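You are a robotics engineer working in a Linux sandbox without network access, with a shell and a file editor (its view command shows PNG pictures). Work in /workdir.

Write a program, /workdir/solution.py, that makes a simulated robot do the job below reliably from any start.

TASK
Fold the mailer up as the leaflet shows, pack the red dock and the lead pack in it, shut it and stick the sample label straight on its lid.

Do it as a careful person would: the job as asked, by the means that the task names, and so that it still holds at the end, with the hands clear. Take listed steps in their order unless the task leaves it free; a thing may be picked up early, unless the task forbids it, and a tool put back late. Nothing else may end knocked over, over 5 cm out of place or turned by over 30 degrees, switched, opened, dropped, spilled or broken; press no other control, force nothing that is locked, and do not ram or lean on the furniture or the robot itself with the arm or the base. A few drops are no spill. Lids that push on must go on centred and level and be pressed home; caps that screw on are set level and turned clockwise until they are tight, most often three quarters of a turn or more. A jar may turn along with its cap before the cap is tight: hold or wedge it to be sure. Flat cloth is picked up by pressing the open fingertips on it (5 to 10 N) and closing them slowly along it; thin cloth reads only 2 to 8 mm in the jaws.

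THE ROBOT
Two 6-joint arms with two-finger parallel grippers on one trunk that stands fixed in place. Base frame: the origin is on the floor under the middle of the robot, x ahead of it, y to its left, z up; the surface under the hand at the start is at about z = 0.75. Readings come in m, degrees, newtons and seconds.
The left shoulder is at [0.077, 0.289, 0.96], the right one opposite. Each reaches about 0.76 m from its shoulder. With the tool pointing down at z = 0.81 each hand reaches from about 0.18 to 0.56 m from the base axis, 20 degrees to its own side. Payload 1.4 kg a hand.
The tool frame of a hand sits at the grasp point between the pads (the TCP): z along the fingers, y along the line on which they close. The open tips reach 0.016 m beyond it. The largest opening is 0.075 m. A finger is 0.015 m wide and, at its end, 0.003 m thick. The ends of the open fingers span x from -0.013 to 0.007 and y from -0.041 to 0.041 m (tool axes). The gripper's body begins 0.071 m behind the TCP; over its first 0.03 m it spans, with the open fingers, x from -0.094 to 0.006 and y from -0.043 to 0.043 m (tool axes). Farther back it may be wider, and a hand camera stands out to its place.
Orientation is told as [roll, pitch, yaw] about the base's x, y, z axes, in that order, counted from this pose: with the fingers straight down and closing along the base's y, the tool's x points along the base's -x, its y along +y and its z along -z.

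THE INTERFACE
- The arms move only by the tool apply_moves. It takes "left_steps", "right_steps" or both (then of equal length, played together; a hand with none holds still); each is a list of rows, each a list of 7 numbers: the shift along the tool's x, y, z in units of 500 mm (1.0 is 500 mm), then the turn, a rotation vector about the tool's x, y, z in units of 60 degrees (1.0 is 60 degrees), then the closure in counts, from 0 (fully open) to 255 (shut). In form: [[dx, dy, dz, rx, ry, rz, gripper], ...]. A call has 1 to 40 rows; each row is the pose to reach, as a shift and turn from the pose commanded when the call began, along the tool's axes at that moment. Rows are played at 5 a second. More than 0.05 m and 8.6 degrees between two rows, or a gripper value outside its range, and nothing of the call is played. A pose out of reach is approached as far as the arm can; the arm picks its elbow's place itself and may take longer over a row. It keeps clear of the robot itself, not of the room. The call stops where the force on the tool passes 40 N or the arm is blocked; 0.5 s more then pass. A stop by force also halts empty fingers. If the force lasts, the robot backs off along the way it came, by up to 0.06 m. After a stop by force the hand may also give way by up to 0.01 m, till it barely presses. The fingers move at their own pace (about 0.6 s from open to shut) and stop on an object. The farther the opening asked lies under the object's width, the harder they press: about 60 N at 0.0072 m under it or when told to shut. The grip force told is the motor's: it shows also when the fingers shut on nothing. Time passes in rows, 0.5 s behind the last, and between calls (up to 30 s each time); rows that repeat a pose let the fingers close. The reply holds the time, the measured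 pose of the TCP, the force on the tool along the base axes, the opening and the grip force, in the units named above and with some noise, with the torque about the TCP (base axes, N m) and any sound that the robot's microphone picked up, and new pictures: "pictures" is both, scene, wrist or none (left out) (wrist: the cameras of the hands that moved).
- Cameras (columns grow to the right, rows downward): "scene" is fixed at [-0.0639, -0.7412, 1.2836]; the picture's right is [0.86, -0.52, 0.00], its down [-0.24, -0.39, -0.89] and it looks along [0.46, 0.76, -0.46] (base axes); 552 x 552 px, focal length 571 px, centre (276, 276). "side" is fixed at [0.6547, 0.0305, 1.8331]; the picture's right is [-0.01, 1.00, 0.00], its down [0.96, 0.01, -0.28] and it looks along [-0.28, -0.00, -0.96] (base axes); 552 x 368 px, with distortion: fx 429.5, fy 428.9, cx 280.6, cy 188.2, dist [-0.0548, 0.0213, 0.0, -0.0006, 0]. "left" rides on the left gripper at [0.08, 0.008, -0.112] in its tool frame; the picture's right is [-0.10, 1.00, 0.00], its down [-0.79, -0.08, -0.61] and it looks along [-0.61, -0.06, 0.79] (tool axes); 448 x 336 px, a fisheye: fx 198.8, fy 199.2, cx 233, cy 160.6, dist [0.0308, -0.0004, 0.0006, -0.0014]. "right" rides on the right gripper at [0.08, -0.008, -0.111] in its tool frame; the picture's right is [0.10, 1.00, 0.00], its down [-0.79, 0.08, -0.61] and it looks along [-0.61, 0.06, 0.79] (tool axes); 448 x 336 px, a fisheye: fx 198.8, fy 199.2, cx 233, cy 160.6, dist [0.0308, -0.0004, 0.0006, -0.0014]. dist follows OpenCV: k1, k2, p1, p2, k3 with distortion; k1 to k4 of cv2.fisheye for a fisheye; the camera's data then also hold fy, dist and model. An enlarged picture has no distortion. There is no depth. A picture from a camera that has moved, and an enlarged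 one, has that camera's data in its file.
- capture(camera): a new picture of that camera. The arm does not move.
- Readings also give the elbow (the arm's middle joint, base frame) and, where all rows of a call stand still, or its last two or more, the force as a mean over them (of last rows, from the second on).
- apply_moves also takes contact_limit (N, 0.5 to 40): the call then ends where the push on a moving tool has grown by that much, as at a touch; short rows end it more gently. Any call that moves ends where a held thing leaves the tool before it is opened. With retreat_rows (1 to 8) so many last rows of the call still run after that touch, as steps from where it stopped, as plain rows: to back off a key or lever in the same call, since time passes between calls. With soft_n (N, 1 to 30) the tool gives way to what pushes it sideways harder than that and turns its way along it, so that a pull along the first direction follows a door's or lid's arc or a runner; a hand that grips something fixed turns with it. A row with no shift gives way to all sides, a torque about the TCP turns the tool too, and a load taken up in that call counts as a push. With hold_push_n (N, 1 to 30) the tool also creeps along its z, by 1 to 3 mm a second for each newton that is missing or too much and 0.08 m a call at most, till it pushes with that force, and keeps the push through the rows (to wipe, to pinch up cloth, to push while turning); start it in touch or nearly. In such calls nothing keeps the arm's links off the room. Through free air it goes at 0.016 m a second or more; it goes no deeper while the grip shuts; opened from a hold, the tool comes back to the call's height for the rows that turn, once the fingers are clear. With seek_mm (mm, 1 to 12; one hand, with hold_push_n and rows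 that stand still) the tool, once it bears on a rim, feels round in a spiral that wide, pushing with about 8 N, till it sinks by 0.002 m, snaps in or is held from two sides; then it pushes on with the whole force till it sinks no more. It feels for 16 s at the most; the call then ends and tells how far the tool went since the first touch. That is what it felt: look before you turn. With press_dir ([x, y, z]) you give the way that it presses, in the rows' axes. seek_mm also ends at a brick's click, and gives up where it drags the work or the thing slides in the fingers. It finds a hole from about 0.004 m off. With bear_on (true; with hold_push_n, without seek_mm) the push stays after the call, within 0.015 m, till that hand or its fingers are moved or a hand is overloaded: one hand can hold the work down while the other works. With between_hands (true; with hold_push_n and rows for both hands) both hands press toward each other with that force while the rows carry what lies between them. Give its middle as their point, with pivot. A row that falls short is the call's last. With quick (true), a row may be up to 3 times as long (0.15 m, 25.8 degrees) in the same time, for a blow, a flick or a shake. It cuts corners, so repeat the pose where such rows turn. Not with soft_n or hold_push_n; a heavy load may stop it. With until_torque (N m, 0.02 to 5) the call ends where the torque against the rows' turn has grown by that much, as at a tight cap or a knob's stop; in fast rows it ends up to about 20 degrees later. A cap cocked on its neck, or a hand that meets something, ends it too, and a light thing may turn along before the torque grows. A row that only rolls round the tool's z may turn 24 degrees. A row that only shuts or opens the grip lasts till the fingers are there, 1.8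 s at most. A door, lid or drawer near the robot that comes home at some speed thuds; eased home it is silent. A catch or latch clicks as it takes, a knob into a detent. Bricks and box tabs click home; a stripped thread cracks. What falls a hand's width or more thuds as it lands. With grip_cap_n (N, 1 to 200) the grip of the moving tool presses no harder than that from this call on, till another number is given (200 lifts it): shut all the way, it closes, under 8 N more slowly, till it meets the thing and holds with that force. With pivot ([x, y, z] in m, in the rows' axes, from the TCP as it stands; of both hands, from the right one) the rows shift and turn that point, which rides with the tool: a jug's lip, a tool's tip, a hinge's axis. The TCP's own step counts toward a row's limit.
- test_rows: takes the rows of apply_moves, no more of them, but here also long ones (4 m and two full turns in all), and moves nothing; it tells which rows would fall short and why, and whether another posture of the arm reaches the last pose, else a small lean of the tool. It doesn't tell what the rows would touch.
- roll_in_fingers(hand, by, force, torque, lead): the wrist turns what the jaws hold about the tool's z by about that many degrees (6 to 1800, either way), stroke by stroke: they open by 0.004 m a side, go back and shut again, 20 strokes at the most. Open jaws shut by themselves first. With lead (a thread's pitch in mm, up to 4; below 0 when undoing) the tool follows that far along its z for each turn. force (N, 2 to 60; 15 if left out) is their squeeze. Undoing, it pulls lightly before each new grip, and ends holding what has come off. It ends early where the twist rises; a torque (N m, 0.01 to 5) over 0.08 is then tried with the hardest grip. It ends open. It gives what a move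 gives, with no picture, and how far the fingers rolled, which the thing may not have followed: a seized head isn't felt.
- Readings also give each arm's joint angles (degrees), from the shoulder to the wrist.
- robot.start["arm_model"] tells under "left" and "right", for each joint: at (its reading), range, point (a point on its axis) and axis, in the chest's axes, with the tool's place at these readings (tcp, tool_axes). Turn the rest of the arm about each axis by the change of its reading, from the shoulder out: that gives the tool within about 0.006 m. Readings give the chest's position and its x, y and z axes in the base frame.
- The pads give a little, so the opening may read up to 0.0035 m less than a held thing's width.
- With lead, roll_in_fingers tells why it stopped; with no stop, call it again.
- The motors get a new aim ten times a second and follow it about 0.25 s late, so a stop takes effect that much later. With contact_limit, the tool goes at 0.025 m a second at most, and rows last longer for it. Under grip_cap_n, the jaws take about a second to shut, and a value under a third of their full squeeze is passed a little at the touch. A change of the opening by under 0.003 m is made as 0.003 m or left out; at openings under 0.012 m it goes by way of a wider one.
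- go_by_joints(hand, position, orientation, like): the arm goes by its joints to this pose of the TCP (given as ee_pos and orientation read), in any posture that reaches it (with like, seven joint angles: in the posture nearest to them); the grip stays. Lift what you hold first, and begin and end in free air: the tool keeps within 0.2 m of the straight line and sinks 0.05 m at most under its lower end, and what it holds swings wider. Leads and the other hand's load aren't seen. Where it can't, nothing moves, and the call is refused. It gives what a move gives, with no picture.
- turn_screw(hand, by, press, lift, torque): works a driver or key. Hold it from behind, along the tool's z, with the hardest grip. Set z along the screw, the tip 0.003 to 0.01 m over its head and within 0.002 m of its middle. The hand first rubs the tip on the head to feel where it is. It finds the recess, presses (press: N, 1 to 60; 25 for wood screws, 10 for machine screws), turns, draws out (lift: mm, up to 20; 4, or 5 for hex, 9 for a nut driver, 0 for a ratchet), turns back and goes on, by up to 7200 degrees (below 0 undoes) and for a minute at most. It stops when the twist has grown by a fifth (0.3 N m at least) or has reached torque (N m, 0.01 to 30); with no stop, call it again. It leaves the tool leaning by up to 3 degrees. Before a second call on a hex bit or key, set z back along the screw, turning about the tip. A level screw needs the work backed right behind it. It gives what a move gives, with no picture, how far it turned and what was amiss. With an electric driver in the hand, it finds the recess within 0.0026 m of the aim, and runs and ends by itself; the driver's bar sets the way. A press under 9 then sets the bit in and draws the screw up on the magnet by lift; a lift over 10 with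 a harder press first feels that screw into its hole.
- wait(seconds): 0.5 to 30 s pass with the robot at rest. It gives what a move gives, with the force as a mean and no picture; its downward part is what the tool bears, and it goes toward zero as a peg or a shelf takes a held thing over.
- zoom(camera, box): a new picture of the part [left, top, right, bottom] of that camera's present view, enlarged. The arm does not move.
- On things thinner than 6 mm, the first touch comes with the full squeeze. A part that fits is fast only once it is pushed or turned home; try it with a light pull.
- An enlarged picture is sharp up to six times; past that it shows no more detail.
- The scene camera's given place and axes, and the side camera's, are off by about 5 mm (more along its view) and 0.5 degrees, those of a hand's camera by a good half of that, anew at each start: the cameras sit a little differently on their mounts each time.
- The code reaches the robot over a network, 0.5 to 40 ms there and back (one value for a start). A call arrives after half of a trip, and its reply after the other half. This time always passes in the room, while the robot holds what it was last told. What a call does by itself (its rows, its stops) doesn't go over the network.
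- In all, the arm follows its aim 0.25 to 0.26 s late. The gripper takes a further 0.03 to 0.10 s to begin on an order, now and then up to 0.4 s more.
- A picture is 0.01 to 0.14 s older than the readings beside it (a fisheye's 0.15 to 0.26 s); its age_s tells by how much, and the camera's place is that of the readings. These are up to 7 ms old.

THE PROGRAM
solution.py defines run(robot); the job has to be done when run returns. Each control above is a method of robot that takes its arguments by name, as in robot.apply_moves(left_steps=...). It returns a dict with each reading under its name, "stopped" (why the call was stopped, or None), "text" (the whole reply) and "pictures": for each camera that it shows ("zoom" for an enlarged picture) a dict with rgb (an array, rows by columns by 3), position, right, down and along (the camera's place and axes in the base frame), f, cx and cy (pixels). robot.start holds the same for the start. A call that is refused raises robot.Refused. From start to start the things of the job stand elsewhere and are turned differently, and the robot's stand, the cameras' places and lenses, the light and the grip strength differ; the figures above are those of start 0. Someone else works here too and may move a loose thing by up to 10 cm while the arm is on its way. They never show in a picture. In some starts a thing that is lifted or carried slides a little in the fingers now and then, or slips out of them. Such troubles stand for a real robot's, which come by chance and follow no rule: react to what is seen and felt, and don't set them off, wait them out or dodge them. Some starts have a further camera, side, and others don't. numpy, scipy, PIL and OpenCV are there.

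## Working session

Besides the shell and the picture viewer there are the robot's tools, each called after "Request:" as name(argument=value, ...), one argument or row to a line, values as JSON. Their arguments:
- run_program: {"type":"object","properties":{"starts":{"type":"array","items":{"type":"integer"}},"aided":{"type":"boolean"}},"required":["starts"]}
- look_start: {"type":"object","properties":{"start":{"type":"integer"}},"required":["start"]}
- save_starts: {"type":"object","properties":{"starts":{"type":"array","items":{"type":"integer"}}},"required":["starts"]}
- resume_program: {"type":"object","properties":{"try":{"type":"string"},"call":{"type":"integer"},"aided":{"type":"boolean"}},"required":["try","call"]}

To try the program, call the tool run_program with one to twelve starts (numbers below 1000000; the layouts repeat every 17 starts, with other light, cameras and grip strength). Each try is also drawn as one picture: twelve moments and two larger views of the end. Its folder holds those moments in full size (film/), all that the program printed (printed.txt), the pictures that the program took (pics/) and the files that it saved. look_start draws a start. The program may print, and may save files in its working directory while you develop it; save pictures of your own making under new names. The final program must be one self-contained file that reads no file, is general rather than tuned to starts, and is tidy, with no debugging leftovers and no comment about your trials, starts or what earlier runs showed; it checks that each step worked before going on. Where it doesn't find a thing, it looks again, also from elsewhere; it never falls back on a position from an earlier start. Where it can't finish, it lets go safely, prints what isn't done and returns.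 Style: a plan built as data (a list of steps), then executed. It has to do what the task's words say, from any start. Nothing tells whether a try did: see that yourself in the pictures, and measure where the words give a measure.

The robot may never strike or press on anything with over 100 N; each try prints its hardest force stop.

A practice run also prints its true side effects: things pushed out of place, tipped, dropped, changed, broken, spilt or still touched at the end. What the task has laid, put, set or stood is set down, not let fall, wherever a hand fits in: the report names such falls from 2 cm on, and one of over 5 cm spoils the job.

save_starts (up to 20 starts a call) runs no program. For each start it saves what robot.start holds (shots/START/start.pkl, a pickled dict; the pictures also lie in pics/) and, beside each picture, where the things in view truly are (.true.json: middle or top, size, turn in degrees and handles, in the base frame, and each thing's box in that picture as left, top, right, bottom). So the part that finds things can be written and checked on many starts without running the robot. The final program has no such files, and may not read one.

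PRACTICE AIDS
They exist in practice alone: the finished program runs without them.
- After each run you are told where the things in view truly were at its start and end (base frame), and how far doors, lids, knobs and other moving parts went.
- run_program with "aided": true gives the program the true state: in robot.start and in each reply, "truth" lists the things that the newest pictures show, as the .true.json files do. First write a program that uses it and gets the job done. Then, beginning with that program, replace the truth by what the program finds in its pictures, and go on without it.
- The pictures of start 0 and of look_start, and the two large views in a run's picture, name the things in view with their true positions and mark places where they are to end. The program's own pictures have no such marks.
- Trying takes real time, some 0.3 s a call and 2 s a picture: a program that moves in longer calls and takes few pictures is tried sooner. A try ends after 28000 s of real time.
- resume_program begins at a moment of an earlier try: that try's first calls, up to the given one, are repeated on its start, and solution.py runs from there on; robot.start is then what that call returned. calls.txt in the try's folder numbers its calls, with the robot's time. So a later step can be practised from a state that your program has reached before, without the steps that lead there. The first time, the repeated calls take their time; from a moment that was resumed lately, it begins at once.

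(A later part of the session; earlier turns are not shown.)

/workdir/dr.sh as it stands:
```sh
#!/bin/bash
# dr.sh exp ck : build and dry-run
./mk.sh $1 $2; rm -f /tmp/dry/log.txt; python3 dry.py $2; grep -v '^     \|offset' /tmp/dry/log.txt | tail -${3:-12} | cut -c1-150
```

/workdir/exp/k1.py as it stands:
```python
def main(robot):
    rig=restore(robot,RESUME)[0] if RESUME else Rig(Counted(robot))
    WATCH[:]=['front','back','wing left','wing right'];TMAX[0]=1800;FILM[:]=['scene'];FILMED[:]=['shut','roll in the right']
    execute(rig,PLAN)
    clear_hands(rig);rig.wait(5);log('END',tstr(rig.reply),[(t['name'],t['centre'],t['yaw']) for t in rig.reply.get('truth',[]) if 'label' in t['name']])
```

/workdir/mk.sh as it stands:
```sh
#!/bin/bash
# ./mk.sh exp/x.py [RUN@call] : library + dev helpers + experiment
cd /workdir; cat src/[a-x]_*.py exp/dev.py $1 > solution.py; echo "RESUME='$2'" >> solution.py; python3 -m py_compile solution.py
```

```bash
cd /workdir && time ./dr.sh exp/k1.py 100_start105@221 60
```

```text
dry ok, t=458 
    feel [0.5]
    feel [0.1 0.9]
== @327 t138 q0.00/0 back=89 BEL=86 BER=90 front=89 FEL=88 FER=90 IL=18 IR=90 lid=-51 OR=90 TR=90 WL=42 M 402 32 -7
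## roll in the left wall
   plan left 0 0.26 [ 2.4  0.8 -2.3] 0.13 [ 0.7 -0.1]
   ! 343 heard: click
   ! 344 heard: click
== @350 t172 q0.00/0 back=89 BEL=90 BER=90 front=89 FEL=90 FER=90 IL=90 IR=90 lid=-51 OL=90 OR=90 TL=90 TR=90 WL=42 M 402 32 -7
## bend the tuck
   plan right 0.32 [-1.6]
    feel [ 0.5 -1.6  0.4]
== @365 t198 q0.00/0 back=89 BEL=90 BER=90 front=89 FEL=90 FER=90 IL=90 IR=90 lid=-34 OL=90 OR=90 TL=90 TR=90 tuck=66 WL=42 M 402 32 -7
## crease the left wing
   plan left 0 0.42 [-0.4] 0.0 [ 0.3 -0.4 -1.   0.5 -0.5]
== @379 t216 q0.00/0 back=89 BEL=90 BER=90 front=89 FEL=90 FER=90 IL=90 IR=90 lid=-34 OL=90 OR=90 TL=90 TR=90 tuck=66 WL=92 M 402 32 -7
## bend the right wing
   plan right 0 0.15 [-0.7] 0.28 [ 0.  -0.3 -1.1 -0.7  0. ]
    feel [ 0.2 -1.3 -0. ]
== @391 t238 q0.00/0 back=89 BEL=90 BER=90 front=89 FEL=90 FER=90 IL=90 IR=90 lid=-34 OL=90 OR=90 TL=90 TR=90 tuck=66 WL=92 WR=50 M 402 32 -7
## crease the right wing
   plan right 0 0.33 [-0.6] 0.24 [-0.3 -0.4 -0.3  0.2 -0.3]
== @405 t257 q0.00/0 back=89 BEL=90 BER=90 front=89 FEL=90 FER=90 IL=90 IR=90 lid=-34 OL=90 OR=90 TL=90 TR=90 tuck=66 WL=92 WR=92 M 402 32 -7
## place the mailer for packing
   place 43.3 28.1 0.85 [0.376 0.004] 0
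== @410 t259 q0.00/0 back=89 BEL=90 BER=90 front=89 FEL=90 FER=90 IL=90 IR=90 lid=-34 OL=90 OR=90 TL=90 TR=90 tuck=66 WL=92 WR=92 M 402 32 -7
## pack the pack
   plan right 26 0.0 [0.]
   close [0. 0.] -0.0
   plan right 0.85 [-2.]
== @421 t281 q0.00/0 back=89 BEL=90 BER=90 front=89 FEL=90 FER=90 IL=90 IR=90 lid=-34 OL=90 OR=90 TL=90 TR=90 tuck=66 WL=92 WR=92 M 402 32 -7
   inside pack [  5. -24.] 0.0
## pack the dock
   plan right 26 0.0 [0.]
   close [0. 0.] 0.0
   place 29.1 1.5 1.18 [0.374 0.   ] -1
   plan right 1.18 [2.3]
== @432 t303 q0.00/0 back=89 BEL=90 BER=90 front=89 FEL=90 FER=90 IL=90 IR=90 lid=-34 OL=90 OR=90 TL=90 TR=90 tuck=66 WL=92 WR=92 M 402 32 -7
   inside dock [ 5. 26.] 0.0
## place the mailer for the label
   place 3.2 34.9 0.69 [ 0.414 -0.013] -26
   plan left 0.0 [0.]
== @440 t320 q0.00/0 back=89 BEL=90 BER=90 front=89 FEL=90 FER=90 IL=90 IR=90 lid=-34 OL=90 OR=90 TL=90 TR=90 tuck=66 WL=92 WR=92 M 414 -13 -26
## place the mailer for the label
   place 1.6 2.5 0.0 [ 0.369 -0.004] -21
== @445 t322 q0.00/0 back=89 BEL=90 BER=90 front=89 FEL=90 FER=90 IL=90 IR=90 lid=-34 OL=90 OR=90 TL=90 TR=90 tuck=66 WL=92 WR=92 M 414 -13 -26
## stand the lid up
   plan right 0 0.08 [0.6 1.  1.5 0.2 0.6 1.1] 0.0 [0. 0. 0.]
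== @457 t339 q0.00/0 back=89 BEL=90 BER=90 front=89 FEL=90 FER=90 IL=90 IR=90 lid=21 OL=90 OR=90 TL=90 TR=90 tuck=66 WL=92 WR=92 M 414 -13 -26
## shut the lid
   plan right 0.03 [ 1.  -0.2]
== @486 t362 q0.00/0 back=89 BEL=90 BER=90 front=89 FEL=90 FER=90 IL=90 IR=90 lid=90 OL=90 OR=90 TL=90 TR=90 tuck=88 WL=92 WR=92 M 414 -13 -26
## stick the label on
   plan left (-1, 0) 70 0.0 [0.]
   close [0. 0.] 0.0
   plan left 0.0 [0.] 0.06 [0.3 0.1 0.9 0.1 0.1]
== @511 t406 q0.00/0 back=89 BEL=90 BER=90 front=89 FEL=90 FER=90 IL=90 IR=90 lid=90 OL=90 OR=90 TL=90 TR=90 tuck=88 WL=92 WR=92 M 414 -13 -26
## press the label down
   plan left 0.0 [0. 0. 0.]
== @522 t454 q0.00/0 back=89 BEL=90 BER=90 front=89 FEL=90 FER=90 IL=90 IR=90 lid=90 OL=90 OR=90 TL=90 TR=90 tuck=88 WL=92 WR=92 M 414 -13 -26
END  M=None []
real	1m21.078s
user	1m18.787s
sys	0m1.442s
```

```bash
cd /workdir && grep -A22 "place the mailer for packing" runs/100_start105/log.txt | grep -v "^     " | cut -c1-120 | head -40; ./mk.sh exp/k1.py; tail -8 solution.py | cut -c1-150
```

```text
## place the mailer for packing
   place 0.7 0.0 0.16 [ 0.376 -0.01 ] -1
== @659 t1152 q0.79/1 back=90 BEL=90 BER=90 front=90 FEL=90 FER=90 IL=90 IR=90 lid=-59 OL=90 OR=90 TL=90 TR=90 tuck=66 W
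## pack the pack
   plan right 26 0.0 [0.]
   find pack 0.8
   close [-3.3  0.2] 0.6
   load 35.4 9.5
   plan right 0.16 [-0.6]
   load 35.4 8.9
   near 0.8 [-0.8  0.6  0.8] [ 0.3 -0.2  0.3]
== @679 t1182 q0.79/1 back=90 BEL=90 BER=90 front=90 FEL=90 FER=90 IL=90 IR=90 lid=-59 OL=90 OR=90 TL=90 TR=90 tuck=66 W
   find pack 1.6
   inside pack [  7.9 -27.5] -1.0
   find dock 1.6
## pack the dock
   plan right 26 0.0 [0.]
   find dock 0.0
   close [-3.1  1.5] 1.7
   load 39.7 24.4
   plan right 0.0 [0.]
   load 39.7 24.4
        if cam in rig.fixed: fzoom(rig,cam,apply(rig.room.M,mm(40,0,70)),0.16,'f%03d_%s'%(rig.robot.n,cam))
        elif cam in SIDE: save('f%03d_%s'%(rig.robot.n,cam),rig.call('capture',camera=cam)['pictures'][cam]['rgb'])
def main(robot):
    rig=restore(robot,RESUME)[0] if RESUME else Rig(Counted(robot))
    WATCH[:]=['front','back','wing left','wing right'];TMAX[0]=1800;FILM[:]=['scene'];FILMED[:]=['shut','roll in the right']
    execute(rig,PLAN)
    clear_hands(rig);rig.wait(5);log('END',tstr(rig.reply),[(t['name'],t['centre'],t['yaw']) for t in rig.reply.get('truth',[]) if 'label' in t['name'
RESUME=''
```

Request:
run_program(
  starts=[90,111,127,130,134,70,63,65,126,129,137,125],
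  aided=true,
)

```text
start 90: the program ran to its end; ended at 1389 s after 783 calls; force stops 0; side effects: none; picture: runs/106_start90/film.png
truly, at the start (base frame, m): mailer middle [0.398, 0.147, 0.751], turned -76.0 degrees; red dock middle [0.532, -0.17, 0.779], turned -2.0 degrees; mailer inside top [0.402, 0.148, 0.752], turned -76.0 degrees; lead pack middle [0.539, -0.077, 0.765], turned -8.0 degrees; sample label middle [0.277, 0.476, 0.825], turned -60.0 degrees; mailer left outer wall middle [0.372, 0.256, 0.751], turned to -0.0 degrees (shut 90.0, open 0.0); mailer left wall top middle [0.364, 0.29, 0.751], turned to -0.0 degrees (shut 90.0, open 0.0); mailer left front ear middle [0.296, 0.225, 0.751], turned to -0.0 degrees (shut 90.0, open 0.0); mailer left inner wall middle [0.356, 0.322, 0.751], turned to -0.0 degrees (shut 90.0, open 0.0); mailer left back ear middle [0.454, 0.264, 0.751], turned to -0.0 degrees (shut 90.0, open 0.0); mailer front wall middle [0.318, 0.127, 0.751], turned to -0.0 degrees (shut 90.0, open 0.0); mailer back wall middle [0.479, 0.166, 0.751], turned to 0.0 degrees (shut 90.0, open 0.0); mailer left lid wing middle [0.536, 0.279, 0.751], turned to 0.0 degrees (shut 90.0, open 0.0); label feeder middle [0.314, 0.498, 0.787], turned -60.0 degrees; mailer right front ear middle [0.343, 0.029, 0.751], turned to -0.0 degrees (shut 90.0, open 0.0); mailer lid middle [0.559, 0.186, 0.751], turned to 0.0 degrees (shut 90.0, open 0.0)
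truly, at the end (base frame, m): sample label middle [0.376, 0.036, 0.814], turned -72.0 degrees; mailer left wall top middle [0.347, 0.129, 0.815], turned to 90.3 degrees (shut 90.0, open 0.0); mailer left outer wall middle [0.346, 0.131, 0.783], turned to 89.6 degrees (shut 90.0, open 0.0); mailer left front ear middle [0.319, 0.121, 0.782], turned to 89.4 degrees (shut 90.0, open 0.0); mailer left inner wall middle [0.347, 0.126, 0.784], turned to 89.1 degrees (shut 90.0, open 0.0); mailer left lid wing middle [0.35, 0.121, 0.789], turned to 97.3 degrees (shut 90.0, open 0.0); mailer lid middle [0.369, 0.054, 0.813], turned to 91.5 degrees (shut 90.0, open 0.0); label feeder middle [0.314, 0.498, 0.787], turned -60.0 degrees; mailer front wall middle [0.32, 0.039, 0.783], turned to 89.4 degrees (shut 90.0, open 0.0); mailer tuck flap middle [0.322, 0.04, 0.782], turned to 88.1 degrees (shut 90.0, open 0.0); mailer back wall middle [0.417, 0.068, 0.783], turned to 90.9 degrees (shut 90.0, open 0.0); mailer right wall top middle [0.391, -0.022, 0.815], turned to 95.0 degrees (shut 90.0, open 0.0); mailer right front ear middle [0.363, -0.03, 0.782], turned to 89.5 degrees (shut 90.0, open 0.0); mailer right outer wall middle [0.392, -0.024, 0.783], turned to 89.6 degrees (shut 90.0, open 0.0); mailer right inner wall middle [0.39, -0.019, 0.783], turned to 84.3 degrees (shut 90.0, open 0.0); mailer right lid wing middle [0.39, -0.014, 0.789], turned to 93.8 degrees (shut 90.0, open 0.0)
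truly, parts that move: mailer left outer wall turns from 90 (shut) to 0 (open) degrees: -0 at the start, -0 to 90.4 on the way, 89.6 at the end; mailer left wall top turns from 90 (shut) to 0 (open) degrees: -0 at the start, -0 to 90.6 on the way, 90.3 at the end; mailer left front ear turns from 90 (shut) to 0 (open) degrees: -0 at the start, -25.5 to 145.3 on the way, 89.4 at the end; mailer left inner wall turns from 90 (shut) to 0 (open) degrees: -0 at the start, -0 to 138.7 on the way, 89.1 at the end; mailer left back ear turns from 90 (shut) to 0 (open) degrees: -0 at the start, -25.5 to 145.5 on the way, 89.5 at the end; mailer front wall turns from 90 (shut) to 0 (open) degrees: -0 at the start, -0 to 148.5 on the way, 89.4 at the end; mailer back wall turns from 90 (shut) to 0 (open) degrees: 0 at the start, 0 to 148.4 on the way, 90.9 at the end; mailer left lid wing turns from 90 (shut) to 0 (open) degrees: 0 at the start, 0 to 168.5 on the way, 97.3 at the end
While trying to raise the front wall: the right hand lost its way.
While trying to pack the pack: the pack is not where it was.

start 111: the program ran to its end; ended at 1206 s after 693 calls; force stops 0; side effects: none; picture: runs/106_start111/film.png
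truly, at the start (base frame, m): mailer middle [0.413, 0.03, 0.751], turned -87.0 degrees; red dock middle [0.404, -0.253, 0.779], turned 143.0 degrees; mailer inside top [0.417, 0.031, 0.752], turned -87.0 degrees; lead pack middle [0.344, -0.325, 0.765], turned 137.0 degrees; sample label middle [0.396, 0.39, 0.825], turned -60.0 degrees; mailer right front ear middle [0.337, -0.075, 0.751], turned to 0.0 degrees (shut 90.0, open 0.0); mailer right inner wall middle [0.423, -0.15, 0.751], turned to -0.1 degrees (shut 90.0, open 0.0); mailer right wall top middle [0.421, -0.117, 0.751], turned to -0.1 degrees (shut 90.0, open 0.0); mailer right outer wall middle [0.419, -0.083, 0.751], turned to 0.1 degrees (shut 90.0, open 0.0); sample tray middle [0.375, -0.288, 0.757], turned 140.0 degrees; label feeder middle [0.434, 0.412, 0.787], turned -60.0 degrees; mailer front wall middle [0.331, 0.026, 0.751], turned to 0.0 degrees (shut 90.0, open 0.0); mailer right back ear middle [0.5, -0.066, 0.751], turned to -0.0 degrees (shut 90.0, open 0.0); mailer back wall middle [0.496, 0.035, 0.751], turned to -0.0 degrees (shut 90.0, open 0.0); mailer left front ear middle [0.327, 0.127, 0.751], turned to 0.0 degrees (shut 90.0, open 0.0); mailer right lid wing middle [0.584, -0.057, 0.751], turned to -0.0 degrees (shut 90.0, open 0.0)
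truly, at the end (base frame, m): mailer middle [0.353, 0.025, 0.751], turned -84.0 degrees; red dock middle [0.353, 0.05, 0.776], turned 99.0 degrees; mailer inside top [0.357, 0.026, 0.752], turned -84.0 degrees; sample label middle [0.354, 0.003, 0.814], turned -83.0 degrees; sample tray middle [0.375, -0.288, 0.756], turned 140.0 degrees; mailer left wall top middle [0.344, 0.103, 0.815], turned to 91.1 degrees (shut 90.0, open 0.0); mailer left front ear middle [0.315, 0.1, 0.782], turned to 89.5 degrees (shut 90.0, open 0.0); mailer left outer wall middle [0.344, 0.106, 0.783], turned to 89.6 degrees (shut 90.0, open 0.0); mailer left inner wall middle [0.344, 0.1, 0.784], turned to 88.3 degrees (shut 90.0, open 0.0); mailer left lid wing middle [0.346, 0.094, 0.789], turned to 96.9 degrees (shut 90.0, open 0.0); mailer left back ear middle [0.372, 0.106, 0.781], turned to 89.5 degrees (shut 90.0, open 0.0); label feeder middle [0.434, 0.411, 0.787], turned -60.0 degrees; mailer right wall top middle [0.362, -0.053, 0.815], turned to 95.0 degrees (shut 90.0, open 0.0); mailer right front ear middle [0.333, -0.056, 0.782], turned to 89.5 degrees (shut 90.0, open 0.0); mailer right outer wall middle [0.362, -0.055, 0.783], turned to 89.6 degrees (shut 90.0, open 0.0); mailer right inner wall middle [0.362, -0.05, 0.783], turned to 84.3 degrees (shut 90.0, open 0.0)
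truly, parts that move: mailer right front ear turns from 90 (shut) to 0 (open) degrees: 0 at the start, -24.6 to 152.6 on the way, 89.5 at the end; mailer right inner wall turns from 90 (shut) to 0 (open) degrees: -0.1 at the start, -0.3 to 132.8 on the way, 84.3 at the end; mailer right wall top turns from 90 (shut) to 0 (open) degrees: -0.1 at the start, -1.5 to 96.3 on the way, 95 at the end; mailer right outer wall turns from 90 (shut) to 0 (open) degrees: 0.1 at the start, -3.6 to 90.4 on the way, 89.6 at the end; mailer front wall turns from 90 (shut) to 0 (open) degrees: 0 at the start, 0 to 148.1 on the way, 89.4 at the end; mailer right back ear turns from 90 (shut) to 0 (open) degrees: -0 at the start, -33.9 to 142.6 on the way, 89.5 at the end; mailer back wall turns from 90 (shut) to 0 (open) degrees: -0 at the start, -0 to 151.8 on the way, 90.9 at the end; mailer left front ear turns from 90 (shut) to 0 (open) degrees: 0 at the start, -24.6 to 147.9 on the way, 89.5 at the end

start 127: the program ran to its end; ended at 1338 s after 768 calls; force stops 0; side effects: none; picture: runs/106_start127/film.png
truly, at the start (base frame, m): mailer middle [0.282, -0.112, 0.751], turned -110.0 degrees; red dock middle [0.356, -0.444, 0.778], turned 68.0 degrees; mailer inside top [0.285, -0.113, 0.752], turned -110.0 degrees; lead pack middle [0.272, -0.404, 0.764], turned 62.0 degrees; sample label middle [0.439, 0.224, 0.825], turned -112.0 degrees; mailer left front ear middle [0.239, 0.011, 0.751], turned to -0.0 degrees (shut 90.0, open 0.0); mailer left outer wall middle [0.32, -0.005, 0.751], turned to -0.0 degrees (shut 90.0, open 0.0); mailer left wall top middle [0.331, 0.027, 0.751], turned to -0.0 degrees (shut 90.0, open 0.0); sample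 tray middle [0.315, -0.424, 0.756], turned 65.0 degrees; mailer left inner wall middle [0.342, 0.059, 0.751], turned to -0.0 degrees (shut 90.0, open 0.0); mailer right inner wall middle [0.221, -0.282, 0.751], turned to -0.0 degrees (shut 90.0, open 0.0); mailer front wall middle [0.204, -0.084, 0.751], turned to 0.0 degrees (shut 90.0, open 0.0); mailer right wall top middle [0.232, -0.25, 0.751], turned to -0.0 degrees (shut 90.0, open 0.0); mailer left back ear middle [0.392, -0.044, 0.751], turned to 0.0 degrees (shut 90.0, open 0.0); mailer right back ear middle [0.324, -0.234, 0.751], turned to 0.0 degrees (shut 90.0, open 0.0); mailer right outer wall middle [0.244, -0.218, 0.751], turned to -0.0 degrees (shut 90.0, open 0.0)
truly, at the end (base frame, m): mailer middle [0.397, -0.004, 0.751], turned -91.0 degrees; red dock middle [0.4, 0.021, 0.776], turned 89.0 degrees; mailer inside top [0.401, -0.004, 0.752], turned -91.0 degrees; lead pack middle [0.405, -0.031, 0.762], turned 89.0 degrees; sample label middle [0.399, -0.026, 0.814], turned -91.0 degrees; sample tray middle [0.315, -0.424, 0.756], turned 65.0 degrees; mailer right wall top middle [0.395, -0.083, 0.815], turned to 90.7 degrees (shut 90.0, open 0.0); label feeder middle [0.479, 0.207, 0.787], turned -112.0 degrees; mailer right front ear middle [0.366, -0.082, 0.782], turned to 89.5 degrees (shut 90.0, open 0.0); mailer left wall top middle [0.398, 0.074, 0.815], turned to 94.8 degrees (shut 90.0, open 0.0); mailer right outer wall middle [0.395, -0.085, 0.783], turned to 89.6 degrees (shut 90.0, open 0.0); mailer right inner wall middle [0.395, -0.08, 0.784], turned to 88.6 degrees (shut 90.0, open 0.0); mailer right lid wing middle [0.396, -0.074, 0.789], turned to 95.8 degrees (shut 90.0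, open 0.0); mailer left front ear middle [0.369, 0.075, 0.782], turned to 89.5 degrees (shut 90.0, open 0.0); mailer right back ear middle [0.423, -0.083, 0.781], turned to 89.5 degrees (shut 90.0, open 0.0); mailer left outer wall middle [0.398, 0.077, 0.783], turned to 89.6 degrees (shut 90.0, open 0.0)
truly, parts that move: mailer left front ear turns from 90 (shut) to 0 (open) degrees: -0 at the start, -18.9 to 152 on the way, 89.5 at the end; mailer left outer wall turns from 90 (shut) to 0 (open) degrees: -0 at the start, -0 to 90.4 on the way, 89.6 at the end; mailer left wall top turns from 90 (shut) to 0 (open) degrees: -0 at the start, -0.2 to 96.2 on the way, 94.8 at the end; mailer left inner wall turns from 90 (shut) to 0 (open) degrees: -0 at the start, -0 to 140 on the way, 84.5 at the end; mailer right inner wall turns from 90 (shut) to 0 (open) degrees: -0 at the start, -0.3 to 128.7 on the way, 88.6 at the end; mailer front wall turns from 90 (shut) to 0 (open) degrees: 0 at the start, 0 to 146.2 on the way, 89.4 at the end; mailer right wall top turns from 90 (shut) to 0 (open) degrees: -0 at the start, -1.8 to 91.1 on the way, 90.7 at the end; mailer left back ear turns from 90 (shut) to 0 (open) degrees: 0 at the start, -18.6 to 154.6 on the way, 89.5 at the end
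While trying to raise the front wall: the right hand lost its way.

start 130: the program ran to its end; ended at 1383 s after 782 calls; force stops 1, the hardest at 44 N; side effects: none; picture: runs/106_start130/film.png
truly, at the start (base frame, m): mailer middle [0.299, -0.054, 0.751], turned -118.0 degrees; red dock middle [0.29, -0.374, 0.778], turned -72.0 degrees; mailer inside top [0.303, -0.056, 0.752], turned -118.0 degrees; lead pack middle [0.38, -0.35, 0.764], turned -78.0 degrees; sample label middle [0.424, 0.238, 0.825], turned -80.0 degrees; mailer front wall middle [0.227, -0.015, 0.751], turned to 0.0 degrees (shut 90.0, open 0.0); mailer left front ear middle [0.276, 0.073, 0.751], turned to -0.0 degrees (shut 90.0, open 0.0); mailer left outer wall middle [0.353, 0.045, 0.751], turned to -0.0 degrees (shut 90.0, open 0.0); mailer right back ear middle [0.323, -0.182, 0.751], turned to 0.0 degrees (shut 90.0, open 0.0); mailer right inner wall middle [0.214, -0.214, 0.751], turned to -0.0 degrees (shut 90.0, open 0.0); sample tray middle [0.333, -0.362, 0.756], turned -75.0 degrees; mailer right wall top middle [0.23, -0.184, 0.751], turned to -0.0 degrees (shut 90.0, open 0.0); mailer left wall top middle [0.369, 0.075, 0.751], turned to -0.0 degrees (shut 90.0, open 0.0); mailer right lid wing middle [0.399, -0.218, 0.751], turned to 0.0 degrees (shut 90.0, open 0.0); mailer right outer wall middle [0.246, -0.154, 0.751], turned to -0.0 degrees (shut 90.0, open 0.0); mailer left inner wall middle [0.385, 0.105, 0.751], turned to -0.0 degrees (shut 90.0, open 0.0)
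truly, at the end (base frame, m): mailer middle [0.378, -0.024, 0.751], turned -93.0 degrees; red dock middle [0.389, 0.001, 0.776], turned -93.0 degrees; mailer inside top [0.382, -0.025, 0.752], turned -93.0 degrees; lead pack middle [0.383, -0.049, 0.762], turned -94.0 degrees; sample label middle [0.375, -0.046, 0.814], turned -93.0 degrees; sample tray middle [0.333, -0.362, 0.756], turned -75.0 degrees; mailer right wall top middle [0.374, -0.103, 0.815], turned to 89.5 degrees (shut 90.0, open 0.0); mailer right front ear middle [0.345, -0.101, 0.782], turned to 89.5 degrees (shut 90.0, open 0.0); label feeder middle [0.466, 0.246, 0.787], turned -80.0 degrees; mailer right outer wall middle [0.374, -0.105, 0.783], turned to 89.6 degrees (shut 90.0, open 0.0); mailer right inner wall middle [0.374, -0.1, 0.784], turned to 89.9 degrees (shut 90.0, open 0.0); mailer right lid wing middle [0.375, -0.094, 0.789], turned to 95.7 degrees (shut 90.0, open 0.0); mailer left wall top middle [0.382, 0.054, 0.815], turned to 94.8 degrees (shut 90.0, open 0.0); mailer left front ear middle [0.353, 0.056, 0.782], turned to 89.5 degrees (shut 90.0, open 0.0); mailer lid middle [0.378, -0.024, 0.813], turned to 91.5 degrees (shut 90.0, open 0.0); mailer left outer wall middle [0.382, 0.056, 0.783], turned to 89.6 degrees (shut 90.0, open 0.0)
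truly, parts that move: mailer front wall turns from 90 (shut) to 0 (open) degrees: 0 at the start, 0 to 144.1 on the way, 89.4 at the end; mailer left front ear turns from 90 (shut) to 0 (open) degrees: -0 at the start, -12.2 to 148.1 on the way, 89.5 at the end; mailer left outer wall turns from 90 (shut) to 0 (open) degrees: -0 at the start, -0 to 90.4 on the way, 89.6 at the end; mailer right back ear turns from 90 (shut) to 0 (open) degrees: 0 at the start, -25.9 to 147.4 on the way, 89.4 at the end; mailer right inner wall turns from 90 (shut) to 0 (open) degrees: -0 at the start, -0 to 130.4 on the way, 89.9 at the end; mailer right wall top turns from 90 (shut) to 0 (open) degrees: -0 at the start, -1.9 to 89.7 on the way, 89.5 at the end; mailer left wall top turns from 90 (shut) to 0 (open) degrees: -0 at the start, -0.4 to 96.2 on the way, 94.8 at the end; mailer right lid wing turns from 90 (shut) to 0 (open) degrees: 0 at the start, 0 to 165.9 on the way, 95.7 at the end
While trying to raise the front wall: the left hand lost its way.
While trying to roll in the left wall: a move fell short: stopped in row 8 (left hand): the force on the tool passed its limit at 44 N (the readings are from after the stop); the commanded pose is now the measured one.

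start 134: the program ran to its end; ended at 1212 s after 685 calls; force stops 0; side effects: none; picture: runs/106_start134/film.png
truly, at the start (base frame, m): mailer middle [0.344, 0.068, 0.751], turned -74.0 degrees; red dock middle [0.565, -0.26, 0.778], turned 112.0 degrees; mailer inside top [0.347, 0.069, 0.752], turned -74.0 degrees; lead pack middle [0.477, -0.291, 0.764], turned 106.0 degrees; sample label middle [0.384, 0.352, 0.825], turned -101.0 degrees; mailer right front ear middle [0.293, -0.051, 0.751], turned to -0.0 degrees (shut 90.0, open 0.0); mailer right inner wall middle [0.393, -0.106, 0.751], turned to -0.0 degrees (shut 90.0, open 0.0); mailer right wall top middle [0.384, -0.073, 0.751], turned to -0.0 degrees (shut 90.0, open 0.0); mailer right outer wall middle [0.375, -0.041, 0.751], turned to -0.0 degrees (shut 90.0, open 0.0); mailer left outer wall middle [0.312, 0.177, 0.751], turned to -0.0 degrees (shut 90.0, open 0.0); mailer left front ear middle [0.238, 0.143, 0.751], turned to -0.0 degrees (shut 90.0, open 0.0); mailer left wall top middle [0.303, 0.21, 0.751], turned to -0.0 degrees (shut 90.0, open 0.0); mailer front wall middle [0.264, 0.045, 0.751], turned to 0.0 degrees (shut 90.0, open 0.0); mailer left inner wall middle [0.294, 0.242, 0.751], turned to -0.0 degrees (shut 90.0, open 0.0); mailer left back ear middle [0.394, 0.187, 0.751], turned to 0.0 degrees (shut 90.0, open 0.0); mailer back wall middle [0.423, 0.091, 0.751], turned to -0.0 degrees (shut 90.0, open 0.0)
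truly, at the end (base frame, m): mailer middle [0.383, -0.074, 0.751], turned -86.0 degrees; red dock middle [0.39, -0.052, 0.776], turned 92.0 degrees; mailer inside top [0.387, -0.074, 0.752], turned -86.0 degrees; lead pack middle [0.389, -0.099, 0.762], turned 93.0 degrees; sample label middle [0.381, -0.096, 0.814], turned -86.0 degrees; mailer right wall top middle [0.388, -0.152, 0.815], turned to 90.4 degrees (shut 90.0, open 0.0); label feeder middle [0.426, 0.344, 0.787], turned -100.0 degrees; mailer right front ear middle [0.359, -0.154, 0.782], turned to 89.5 degrees (shut 90.0, open 0.0); mailer right outer wall middle [0.388, -0.155, 0.783], turned to 89.6 degrees (shut 90.0, open 0.0); mailer right lid wing middle [0.388, -0.143, 0.789], turned to 96.8 degrees (shut 90.0, open 0.0); mailer right inner wall middle [0.388, -0.15, 0.784], turned to 88.9 degrees (shut 90.0, open 0.0); mailer lid middle [0.383, -0.074, 0.813], turned to 91.5 degrees (shut 90.0, open 0.0); mailer front wall middle [0.331, -0.077, 0.783], turned to 89.4 degrees (shut 90.0, open 0.0); mailer tuck flap middle [0.333, -0.077, 0.782], turned to 88.1 degrees (shut 90.0, open 0.0); sample tray middle [0.523, -0.275, 0.756], turned 109.0 degrees; mailer back wall middle [0.433, -0.071, 0.783], turned to 90.9 degrees (shut 90.0, open 0.0)
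truly, parts that move: mailer right front ear turns from 90 (shut) to 0 (open) degrees: -0 at the start, -14.5 to 147.5 on the way, 89.5 at the end; mailer right inner wall turns from 90 (shut) to 0 (open) degrees: -0 at the start, -0 to 131.6 on the way, 88.9 at the end; mailer right wall top turns from 90 (shut) to 0 (open) degrees: -0 at the start, -0 to 91.5 on the way, 90.4 at the end; mailer right outer wall turns from 90 (shut) to 0 (open) degrees: -0 at the start, -0 to 90.6 on the way, 89.6 at the end; mailer left outer wall turns from 90 (shut) to 0 (open) degrees: -0 at the start, -0 to 90.4 on the way, 89.6 at the end; mailer left front ear turns from 90 (shut) to 0 (open) degrees: -0 at the start, -14.5 to 154.7 on the way, 89.5 at the end; mailer left wall top turns from 90 (shut) to 0 (open) degrees: -0 at the start, -0 to 96.2 on the way, 94.9 at the end; mailer front wall turns from 90 (shut) to 0 (open) degrees: 0 at the start, 0 to 145.2 on the way, 89.4 at the end
While trying to raise the front wall: the right hand lost its way.
While trying to raise the front wall: the right hand lost its way.

start 70: the program ran to its end; ended at 1272 s after 692 calls; force stops 0; side effects: none; picture: runs/106_start70/film.png
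truly, at the start (base frame, m): mailer middle [0.443, -0.196, 0.751], turned -73.0 degrees; red dock middle [0.367, -0.479, 0.778], turned 34.0 degrees; mailer inside top [0.447, -0.195, 0.752], turned -73.0 degrees; lead pack middle [0.319, -0.399, 0.764], turned 28.0 degrees; sample label middle [0.545, 0.19, 0.825], turned -109.0 degrees; mailer left inner wall middle [0.391, -0.023, 0.751], turned to -0.0 degrees (shut 90.0, open 0.0); mailer left front ear middle [0.336, -0.124, 0.751], turned to -0.0 degrees (shut 90.0, open 0.0); mailer left wall top middle [0.401, -0.055, 0.751], turned to -0.0 degrees (shut 90.0, open 0.0); mailer left outer wall middle [0.411, -0.088, 0.751], turned to -0.0 degrees (shut 90.0, open 0.0); mailer right front ear middle [0.395, -0.316, 0.751], turned to -0.0 degrees (shut 90.0, open 0.0); sample tray middle [0.344, -0.44, 0.756], turned 31.0 degrees; mailer front wall middle [0.364, -0.22, 0.751], turned to 0.0 degrees (shut 90.0, open 0.0); mailer left back ear middle [0.492, -0.076, 0.751], turned to 0.0 degrees (shut 90.0, open 0.0); mailer right outer wall middle [0.476, -0.305, 0.751], turned to -0.0 degrees (shut 90.0, open 0.0); mailer right wall top middle [0.486, -0.337, 0.751], turned to -0.0 degrees (shut 90.0, open 0.0); mailer right inner wall middle [0.496, -0.369, 0.751], turned to -0.0 degrees (shut 90.0, open 0.0)
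truly, at the end (base frame, m): mailer middle [0.375, -0.028, 0.751], turned -90.0 degrees; red dock middle [0.377, -0.004, 0.776], turned 90.0 degrees; mailer inside top [0.379, -0.028, 0.752], turned -90.0 degrees; lead pack middle [0.372, -0.054, 0.762], turned 90.0 degrees; sample label middle [0.378, -0.047, 0.814], turned -90.0 degrees; mailer right wall top middle [0.375, -0.107, 0.815], turned to 89.3 degrees (shut 90.0, open 0.0); mailer right front ear middle [0.346, -0.107, 0.782], turned to 89.5 degrees (shut 90.0, open 0.0); mailer right outer wall middle [0.375, -0.109, 0.783], turned to 89.6 degrees (shut 90.0, open 0.0); mailer right inner wall middle [0.375, -0.104, 0.784], turned to 90.0 degrees (shut 90.0, open 0.0); mailer right lid wing middle [0.376, -0.098, 0.789], turned to 95.5 degrees (shut 90.0, open 0.0); sample tray middle [0.344, -0.44, 0.756], turned 31.0 degrees; mailer left wall top middle [0.374, 0.051, 0.815], turned to 94.8 degrees (shut 90.0, open 0.0); mailer left front ear middle [0.345, 0.051, 0.782], turned to 89.5 degrees (shut 90.0, open 0.0); mailer left outer wall middle [0.374, 0.053, 0.783], turned to 89.6 degrees (shut 90.0, open 0.0); mailer left inner wall middle [0.374, 0.048, 0.783], turned to 84.5 degrees (shut 90.0, open 0.0); mailer lid middle [0.375, -0.028, 0.813], turned to 91.5 degrees (shut 90.0, open 0.0)
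truly, parts that move: mailer left inner wall turns from 90 (shut) to 0 (open) degrees: -0 at the start, -0.2 to 137.2 on the way, 84.5 at the end; mailer left front ear turns from 90 (shut) to 0 (open) degrees: -0 at the start, -5.1 to 151.8 on the way, 89.5 at the end; mailer left wall top turns from 90 (shut) to 0 (open) degrees: -0 at the start, -0.3 to 96.2 on the way, 94.8 at the end; mailer left outer wall turns from 90 (shut) to 0 (open) degrees: -0 at the start, -0 to 90.4 on the way, 89.6 at the end; mailer right front ear turns from 90 (shut) to 0 (open) degrees: -0 at the start, -5.1 to 149.1 on the way, 89.5 at the end; mailer front wall turns from 90 (shut) to 0 (open) degrees: 0 at the start, 0 to 140.4 on the way, 89.4 at the end; mailer left back ear turns from 90 (shut) to 0 (open) degrees: 0 at the start, -27.7 to 147.9 on the way, 89.5 at the end; mailer right outer wall turns from 90 (shut) to 0 (open) degrees: -0 at the start, -0 to 91.4 on the way, 89.6 at the end

start 63: the program ran to its end; ended at 1263 s after 715 calls; force stops 0; side effects: none; picture: runs/106_start63/film.png
truly, at the start (base frame, m): mailer middle [0.405, 0.094, 0.751], turned -108.0 degrees; red dock middle [0.565, -0.183, 0.778], turned 82.0 degrees; mailer inside top [0.409, 0.093, 0.752], turned -108.0 degrees; lead pack middle [0.474, -0.165, 0.764], turned 76.0 degrees; sample label middle [0.412, 0.49, 0.825], turned -84.0 degrees; mailer left front ear middle [0.36, 0.215, 0.751], turned to -0.0 degrees (shut 90.0, open 0.0); mailer right front ear middle [0.297, 0.024, 0.751], turned to -0.0 degrees (shut 90.0, open 0.0); mailer right inner wall middle [0.349, -0.078, 0.751], turned to -0.0 degrees (shut 90.0, open 0.0); mailer right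 wall top middle [0.359, -0.046, 0.751], turned to -0.0 degrees (shut 90.0, open 0.0); mailer front wall middle [0.327, 0.12, 0.751], turned to 0.0 degrees (shut 90.0, open 0.0); mailer right outer wall middle [0.37, -0.013, 0.751], turned to -0.0 degrees (shut 90.0, open 0.0); mailer left outer wall middle [0.441, 0.201, 0.751], turned to -0.0 degrees (shut 90.0, open 0.0); mailer left wall top middle [0.451, 0.234, 0.751], turned to -0.0 degrees (shut 90.0, open 0.0); mailer left inner wall middle [0.462, 0.266, 0.751], turned to -0.0 degrees (shut 90.0, open 0.0); mailer right back ear middle [0.451, -0.027, 0.751], turned to 0.0 degrees (shut 90.0, open 0.0); mailer left back ear middle [0.514, 0.164, 0.751], turned to 0.0 degrees (shut 90.0, open 0.0)
truly, at the end (base frame, m): mailer middle [0.372, 0.055, 0.751], turned -80.0 degrees; red dock middle [0.373, 0.081, 0.776], turned 102.0 degrees; mailer inside top [0.376, 0.056, 0.752], turned -80.0 degrees; lead pack middle [0.381, 0.031, 0.762], turned 100.0 degrees; sample label middle [0.376, 0.035, 0.814], turned -80.0 degrees; mailer left wall top middle [0.359, 0.133, 0.815], turned to 95.0 degrees (shut 90.0, open 0.0); mailer left front ear middle [0.331, 0.128, 0.782], turned to 89.5 degrees (shut 90.0, open 0.0); mailer left outer wall middle [0.359, 0.135, 0.783], turned to 89.6 degrees (shut 90.0, open 0.0); mailer left inner wall middle [0.36, 0.13, 0.783], turned to 84.3 degrees (shut 90.0, open 0.0); mailer left lid wing middle [0.361, 0.124, 0.789], turned to 96.9 degrees (shut 90.0, open 0.0); mailer left back ear middle [0.387, 0.137, 0.781], turned to 89.5 degrees (shut 90.0, open 0.0); mailer lid middle [0.373, 0.055, 0.813], turned to 91.5 degrees (shut 90.0, open 0.0); mailer right wall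 top middle [0.386, -0.023, 0.815], turned to 90.6 degrees (shut 90.0, open 0.0); mailer front wall middle [0.322, 0.046, 0.783], turned to 89.4 degrees (shut 90.0, open 0.0); mailer tuck flap middle [0.324, 0.047, 0.782], turned to 88.1 degrees (shut 90.0, open 0.0); mailer right front ear middle [0.357, -0.027, 0.782], turned to 89.5 degrees (shut 90.0, open 0.0)
truly, parts that move: mailer left front ear turns from 90 (shut) to 0 (open) degrees: -0 at the start, -13.7 to 143.6 on the way, 89.5 at the end; mailer right front ear turns from 90 (shut) to 0 (open) degrees: -0 at the start, -13.7 to 149.8 on the way, 89.5 at the end; mailer right inner wall turns from 90 (shut) to 0 (open) degrees: -0 at the start, -0 to 133.1 on the way, 88.8 at the end; mailer right wall top turns from 90 (shut) to 0 (open) degrees: -0 at the start, -0 to 90.9 on the way, 90.6 at the end; mailer front wall turns from 90 (shut) to 0 (open) degrees: 0 at the start, 0 to 144.8 on the way, 89.4 at the end; mailer right outer wall turns from 90 (shut) to 0 (open) degrees: -0 at the start, -0 to 90.9 on the way, 89.6 at the end; mailer left outer wall turns from 90 (shut) to 0 (open) degrees: -0 at the start, -0 to 90.4 on the way, 89.6 at the end; mailer left wall top turns from 90 (shut) to 0 (open) degrees: -0 at the start, -0 to 96.3 on the way, 95 at the end
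While trying to raise the front wall: a move fell short: stopped in row 2 (left hand): the arm was blocked; the commanded pose is now the measured one.
While trying to stick the label on: a move fell short: out of reach.

start 65: the program ran to its end; ended at 1166 s after 657 calls; force stops 0; side effects: none; picture: runs/106_start65/film.png
truly, at the start (base frame, m): mailer middle [0.462, 0.048, 0.751], turned -126.0 degrees; red dock middle [0.529, -0.246, 0.778], turned 157.0 degrees; mailer inside top [0.465, 0.046, 0.752], turned -126.0 degrees; lead pack middle [0.488, -0.33, 0.764], turned 151.0 degrees; sample label middle [0.478, 0.387, 0.825], turned -117.0 degrees; mailer front wall middle [0.395, 0.097, 0.751], turned to 0.0 degrees (shut 90.0, open 0.0); mailer right front ear middle [0.336, 0.015, 0.751], turned to -0.0 degrees (shut 90.0, open 0.0); mailer left front ear middle [0.456, 0.178, 0.751], turned to -0.0 degrees (shut 90.0, open 0.0); mailer right outer wall middle [0.395, -0.043, 0.751], turned to -0.0 degrees (shut 90.0, open 0.0); mailer left outer wall middle [0.529, 0.14, 0.751], turned to -0.0 degrees (shut 90.0, open 0.0); mailer right wall top middle [0.375, -0.07, 0.751], turned to -0.0 degrees (shut 90.0, open 0.0); mailer left wall top middle [0.549, 0.167, 0.751], turned to -0.0 degrees (shut 90.0, open 0.0); mailer right inner wall middle [0.355, -0.097, 0.751], turned to -0.0 degrees (shut 90.0, open 0.0); mailer left inner wall middle [0.569, 0.194, 0.751], turned to -0.0 degrees (shut 90.0, open 0.0); mailer back wall middle [0.529, -0.001, 0.751], turned to -0.0 degrees (shut 90.0, open 0.0); mailer right back ear middle [0.468, -0.081, 0.751], turned to 0.0 degrees (shut 90.0, open 0.0)
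truly, at the end (base frame, m): mailer middle [0.448, -0.03, 0.751], turned -117.0 degrees; red dock middle [0.463, -0.01, 0.776], turned 62.0 degrees; mailer inside top [0.452, -0.032, 0.752], turned -117.0 degrees; lead pack middle [0.44, -0.054, 0.762], turned 63.0 degrees; sample label middle [0.44, -0.045, 0.814], turned -117.0 degrees; mailer right wall top middle [0.413, -0.1, 0.815], turned to 91.6 degrees (shut 90.0, open 0.0); mailer right outer wall middle [0.412, -0.102, 0.783], turned to 89.6 degrees (shut 90.0, open 0.0); mailer right front ear middle [0.387, -0.087, 0.782], turned to 89.5 degrees (shut 90.0, open 0.0); mailer right inner wall middle [0.415, -0.098, 0.784], turned to 87.8 degrees (shut 90.0, open 0.0); mailer right lid wing middle [0.418, -0.093, 0.789], turned to 95.8 degrees (shut 90.0, open 0.0); mailer right back ear middle [0.438, -0.113, 0.781], turned to 89.5 degrees (shut 90.0, open 0.0); label feeder middle [0.516, 0.367, 0.787], turned -118.0 degrees; sample tray middle [0.509, -0.287, 0.756], turned 154.0 degrees; mailer lid middle [0.449, -0.03, 0.813], turned to 91.5 degrees (shut 90.0, open 0.0); mailer left front ear middle [0.458, 0.053, 0.782], turned to 89.5 degrees (shut 90.0, open 0.0); mailer left wall top middle [0.484, 0.041, 0.815], turned to 94.8 degrees (shut 90.0, open 0.0)
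truly, parts that move: mailer front wall turns from 90 (shut) to 0 (open) degrees: 0 at the start, 0 to 145.2 on the way, 89.4 at the end; mailer right front ear turns from 90 (shut) to 0 (open) degrees: -0 at the start, -14.5 to 152.4 on the way, 89.5 at the end; mailer left front ear turns from 90 (shut) to 0 (open) degrees: -0 at the start, -14.5 to 149.2 on the way, 89.5 at the end; mailer right outer wall turns from 90 (shut) to 0 (open) degrees: -0 at the start, -0 to 90.8 on the way, 89.6 at the end; mailer left outer wall turns from 90 (shut) to 0 (open) degrees: -0 at the start, -0 to 90.4 on the way, 89.6 at the end; mailer right wall top turns from 90 (shut) to 0 (open) degrees: -0 at the start, -0 to 91.8 on the way, 91.6 at the end; mailer left wall top turns from 90 (shut) to 0 (open) degrees: -0 at the start, -0 to 96.2 on the way, 94.8 at the end; mailer right inner wall turns from 90 (shut) to 0 (open) degrees: -0 at the start, -0 to 131.9 on the way, 87.8 at the end
While trying to raise the front wall: the left hand lost its way.

start 126: the program ran to its end; ended at 1229 s after 686 calls; force stops 0; side effects: none; picture: runs/106_start126/film.png
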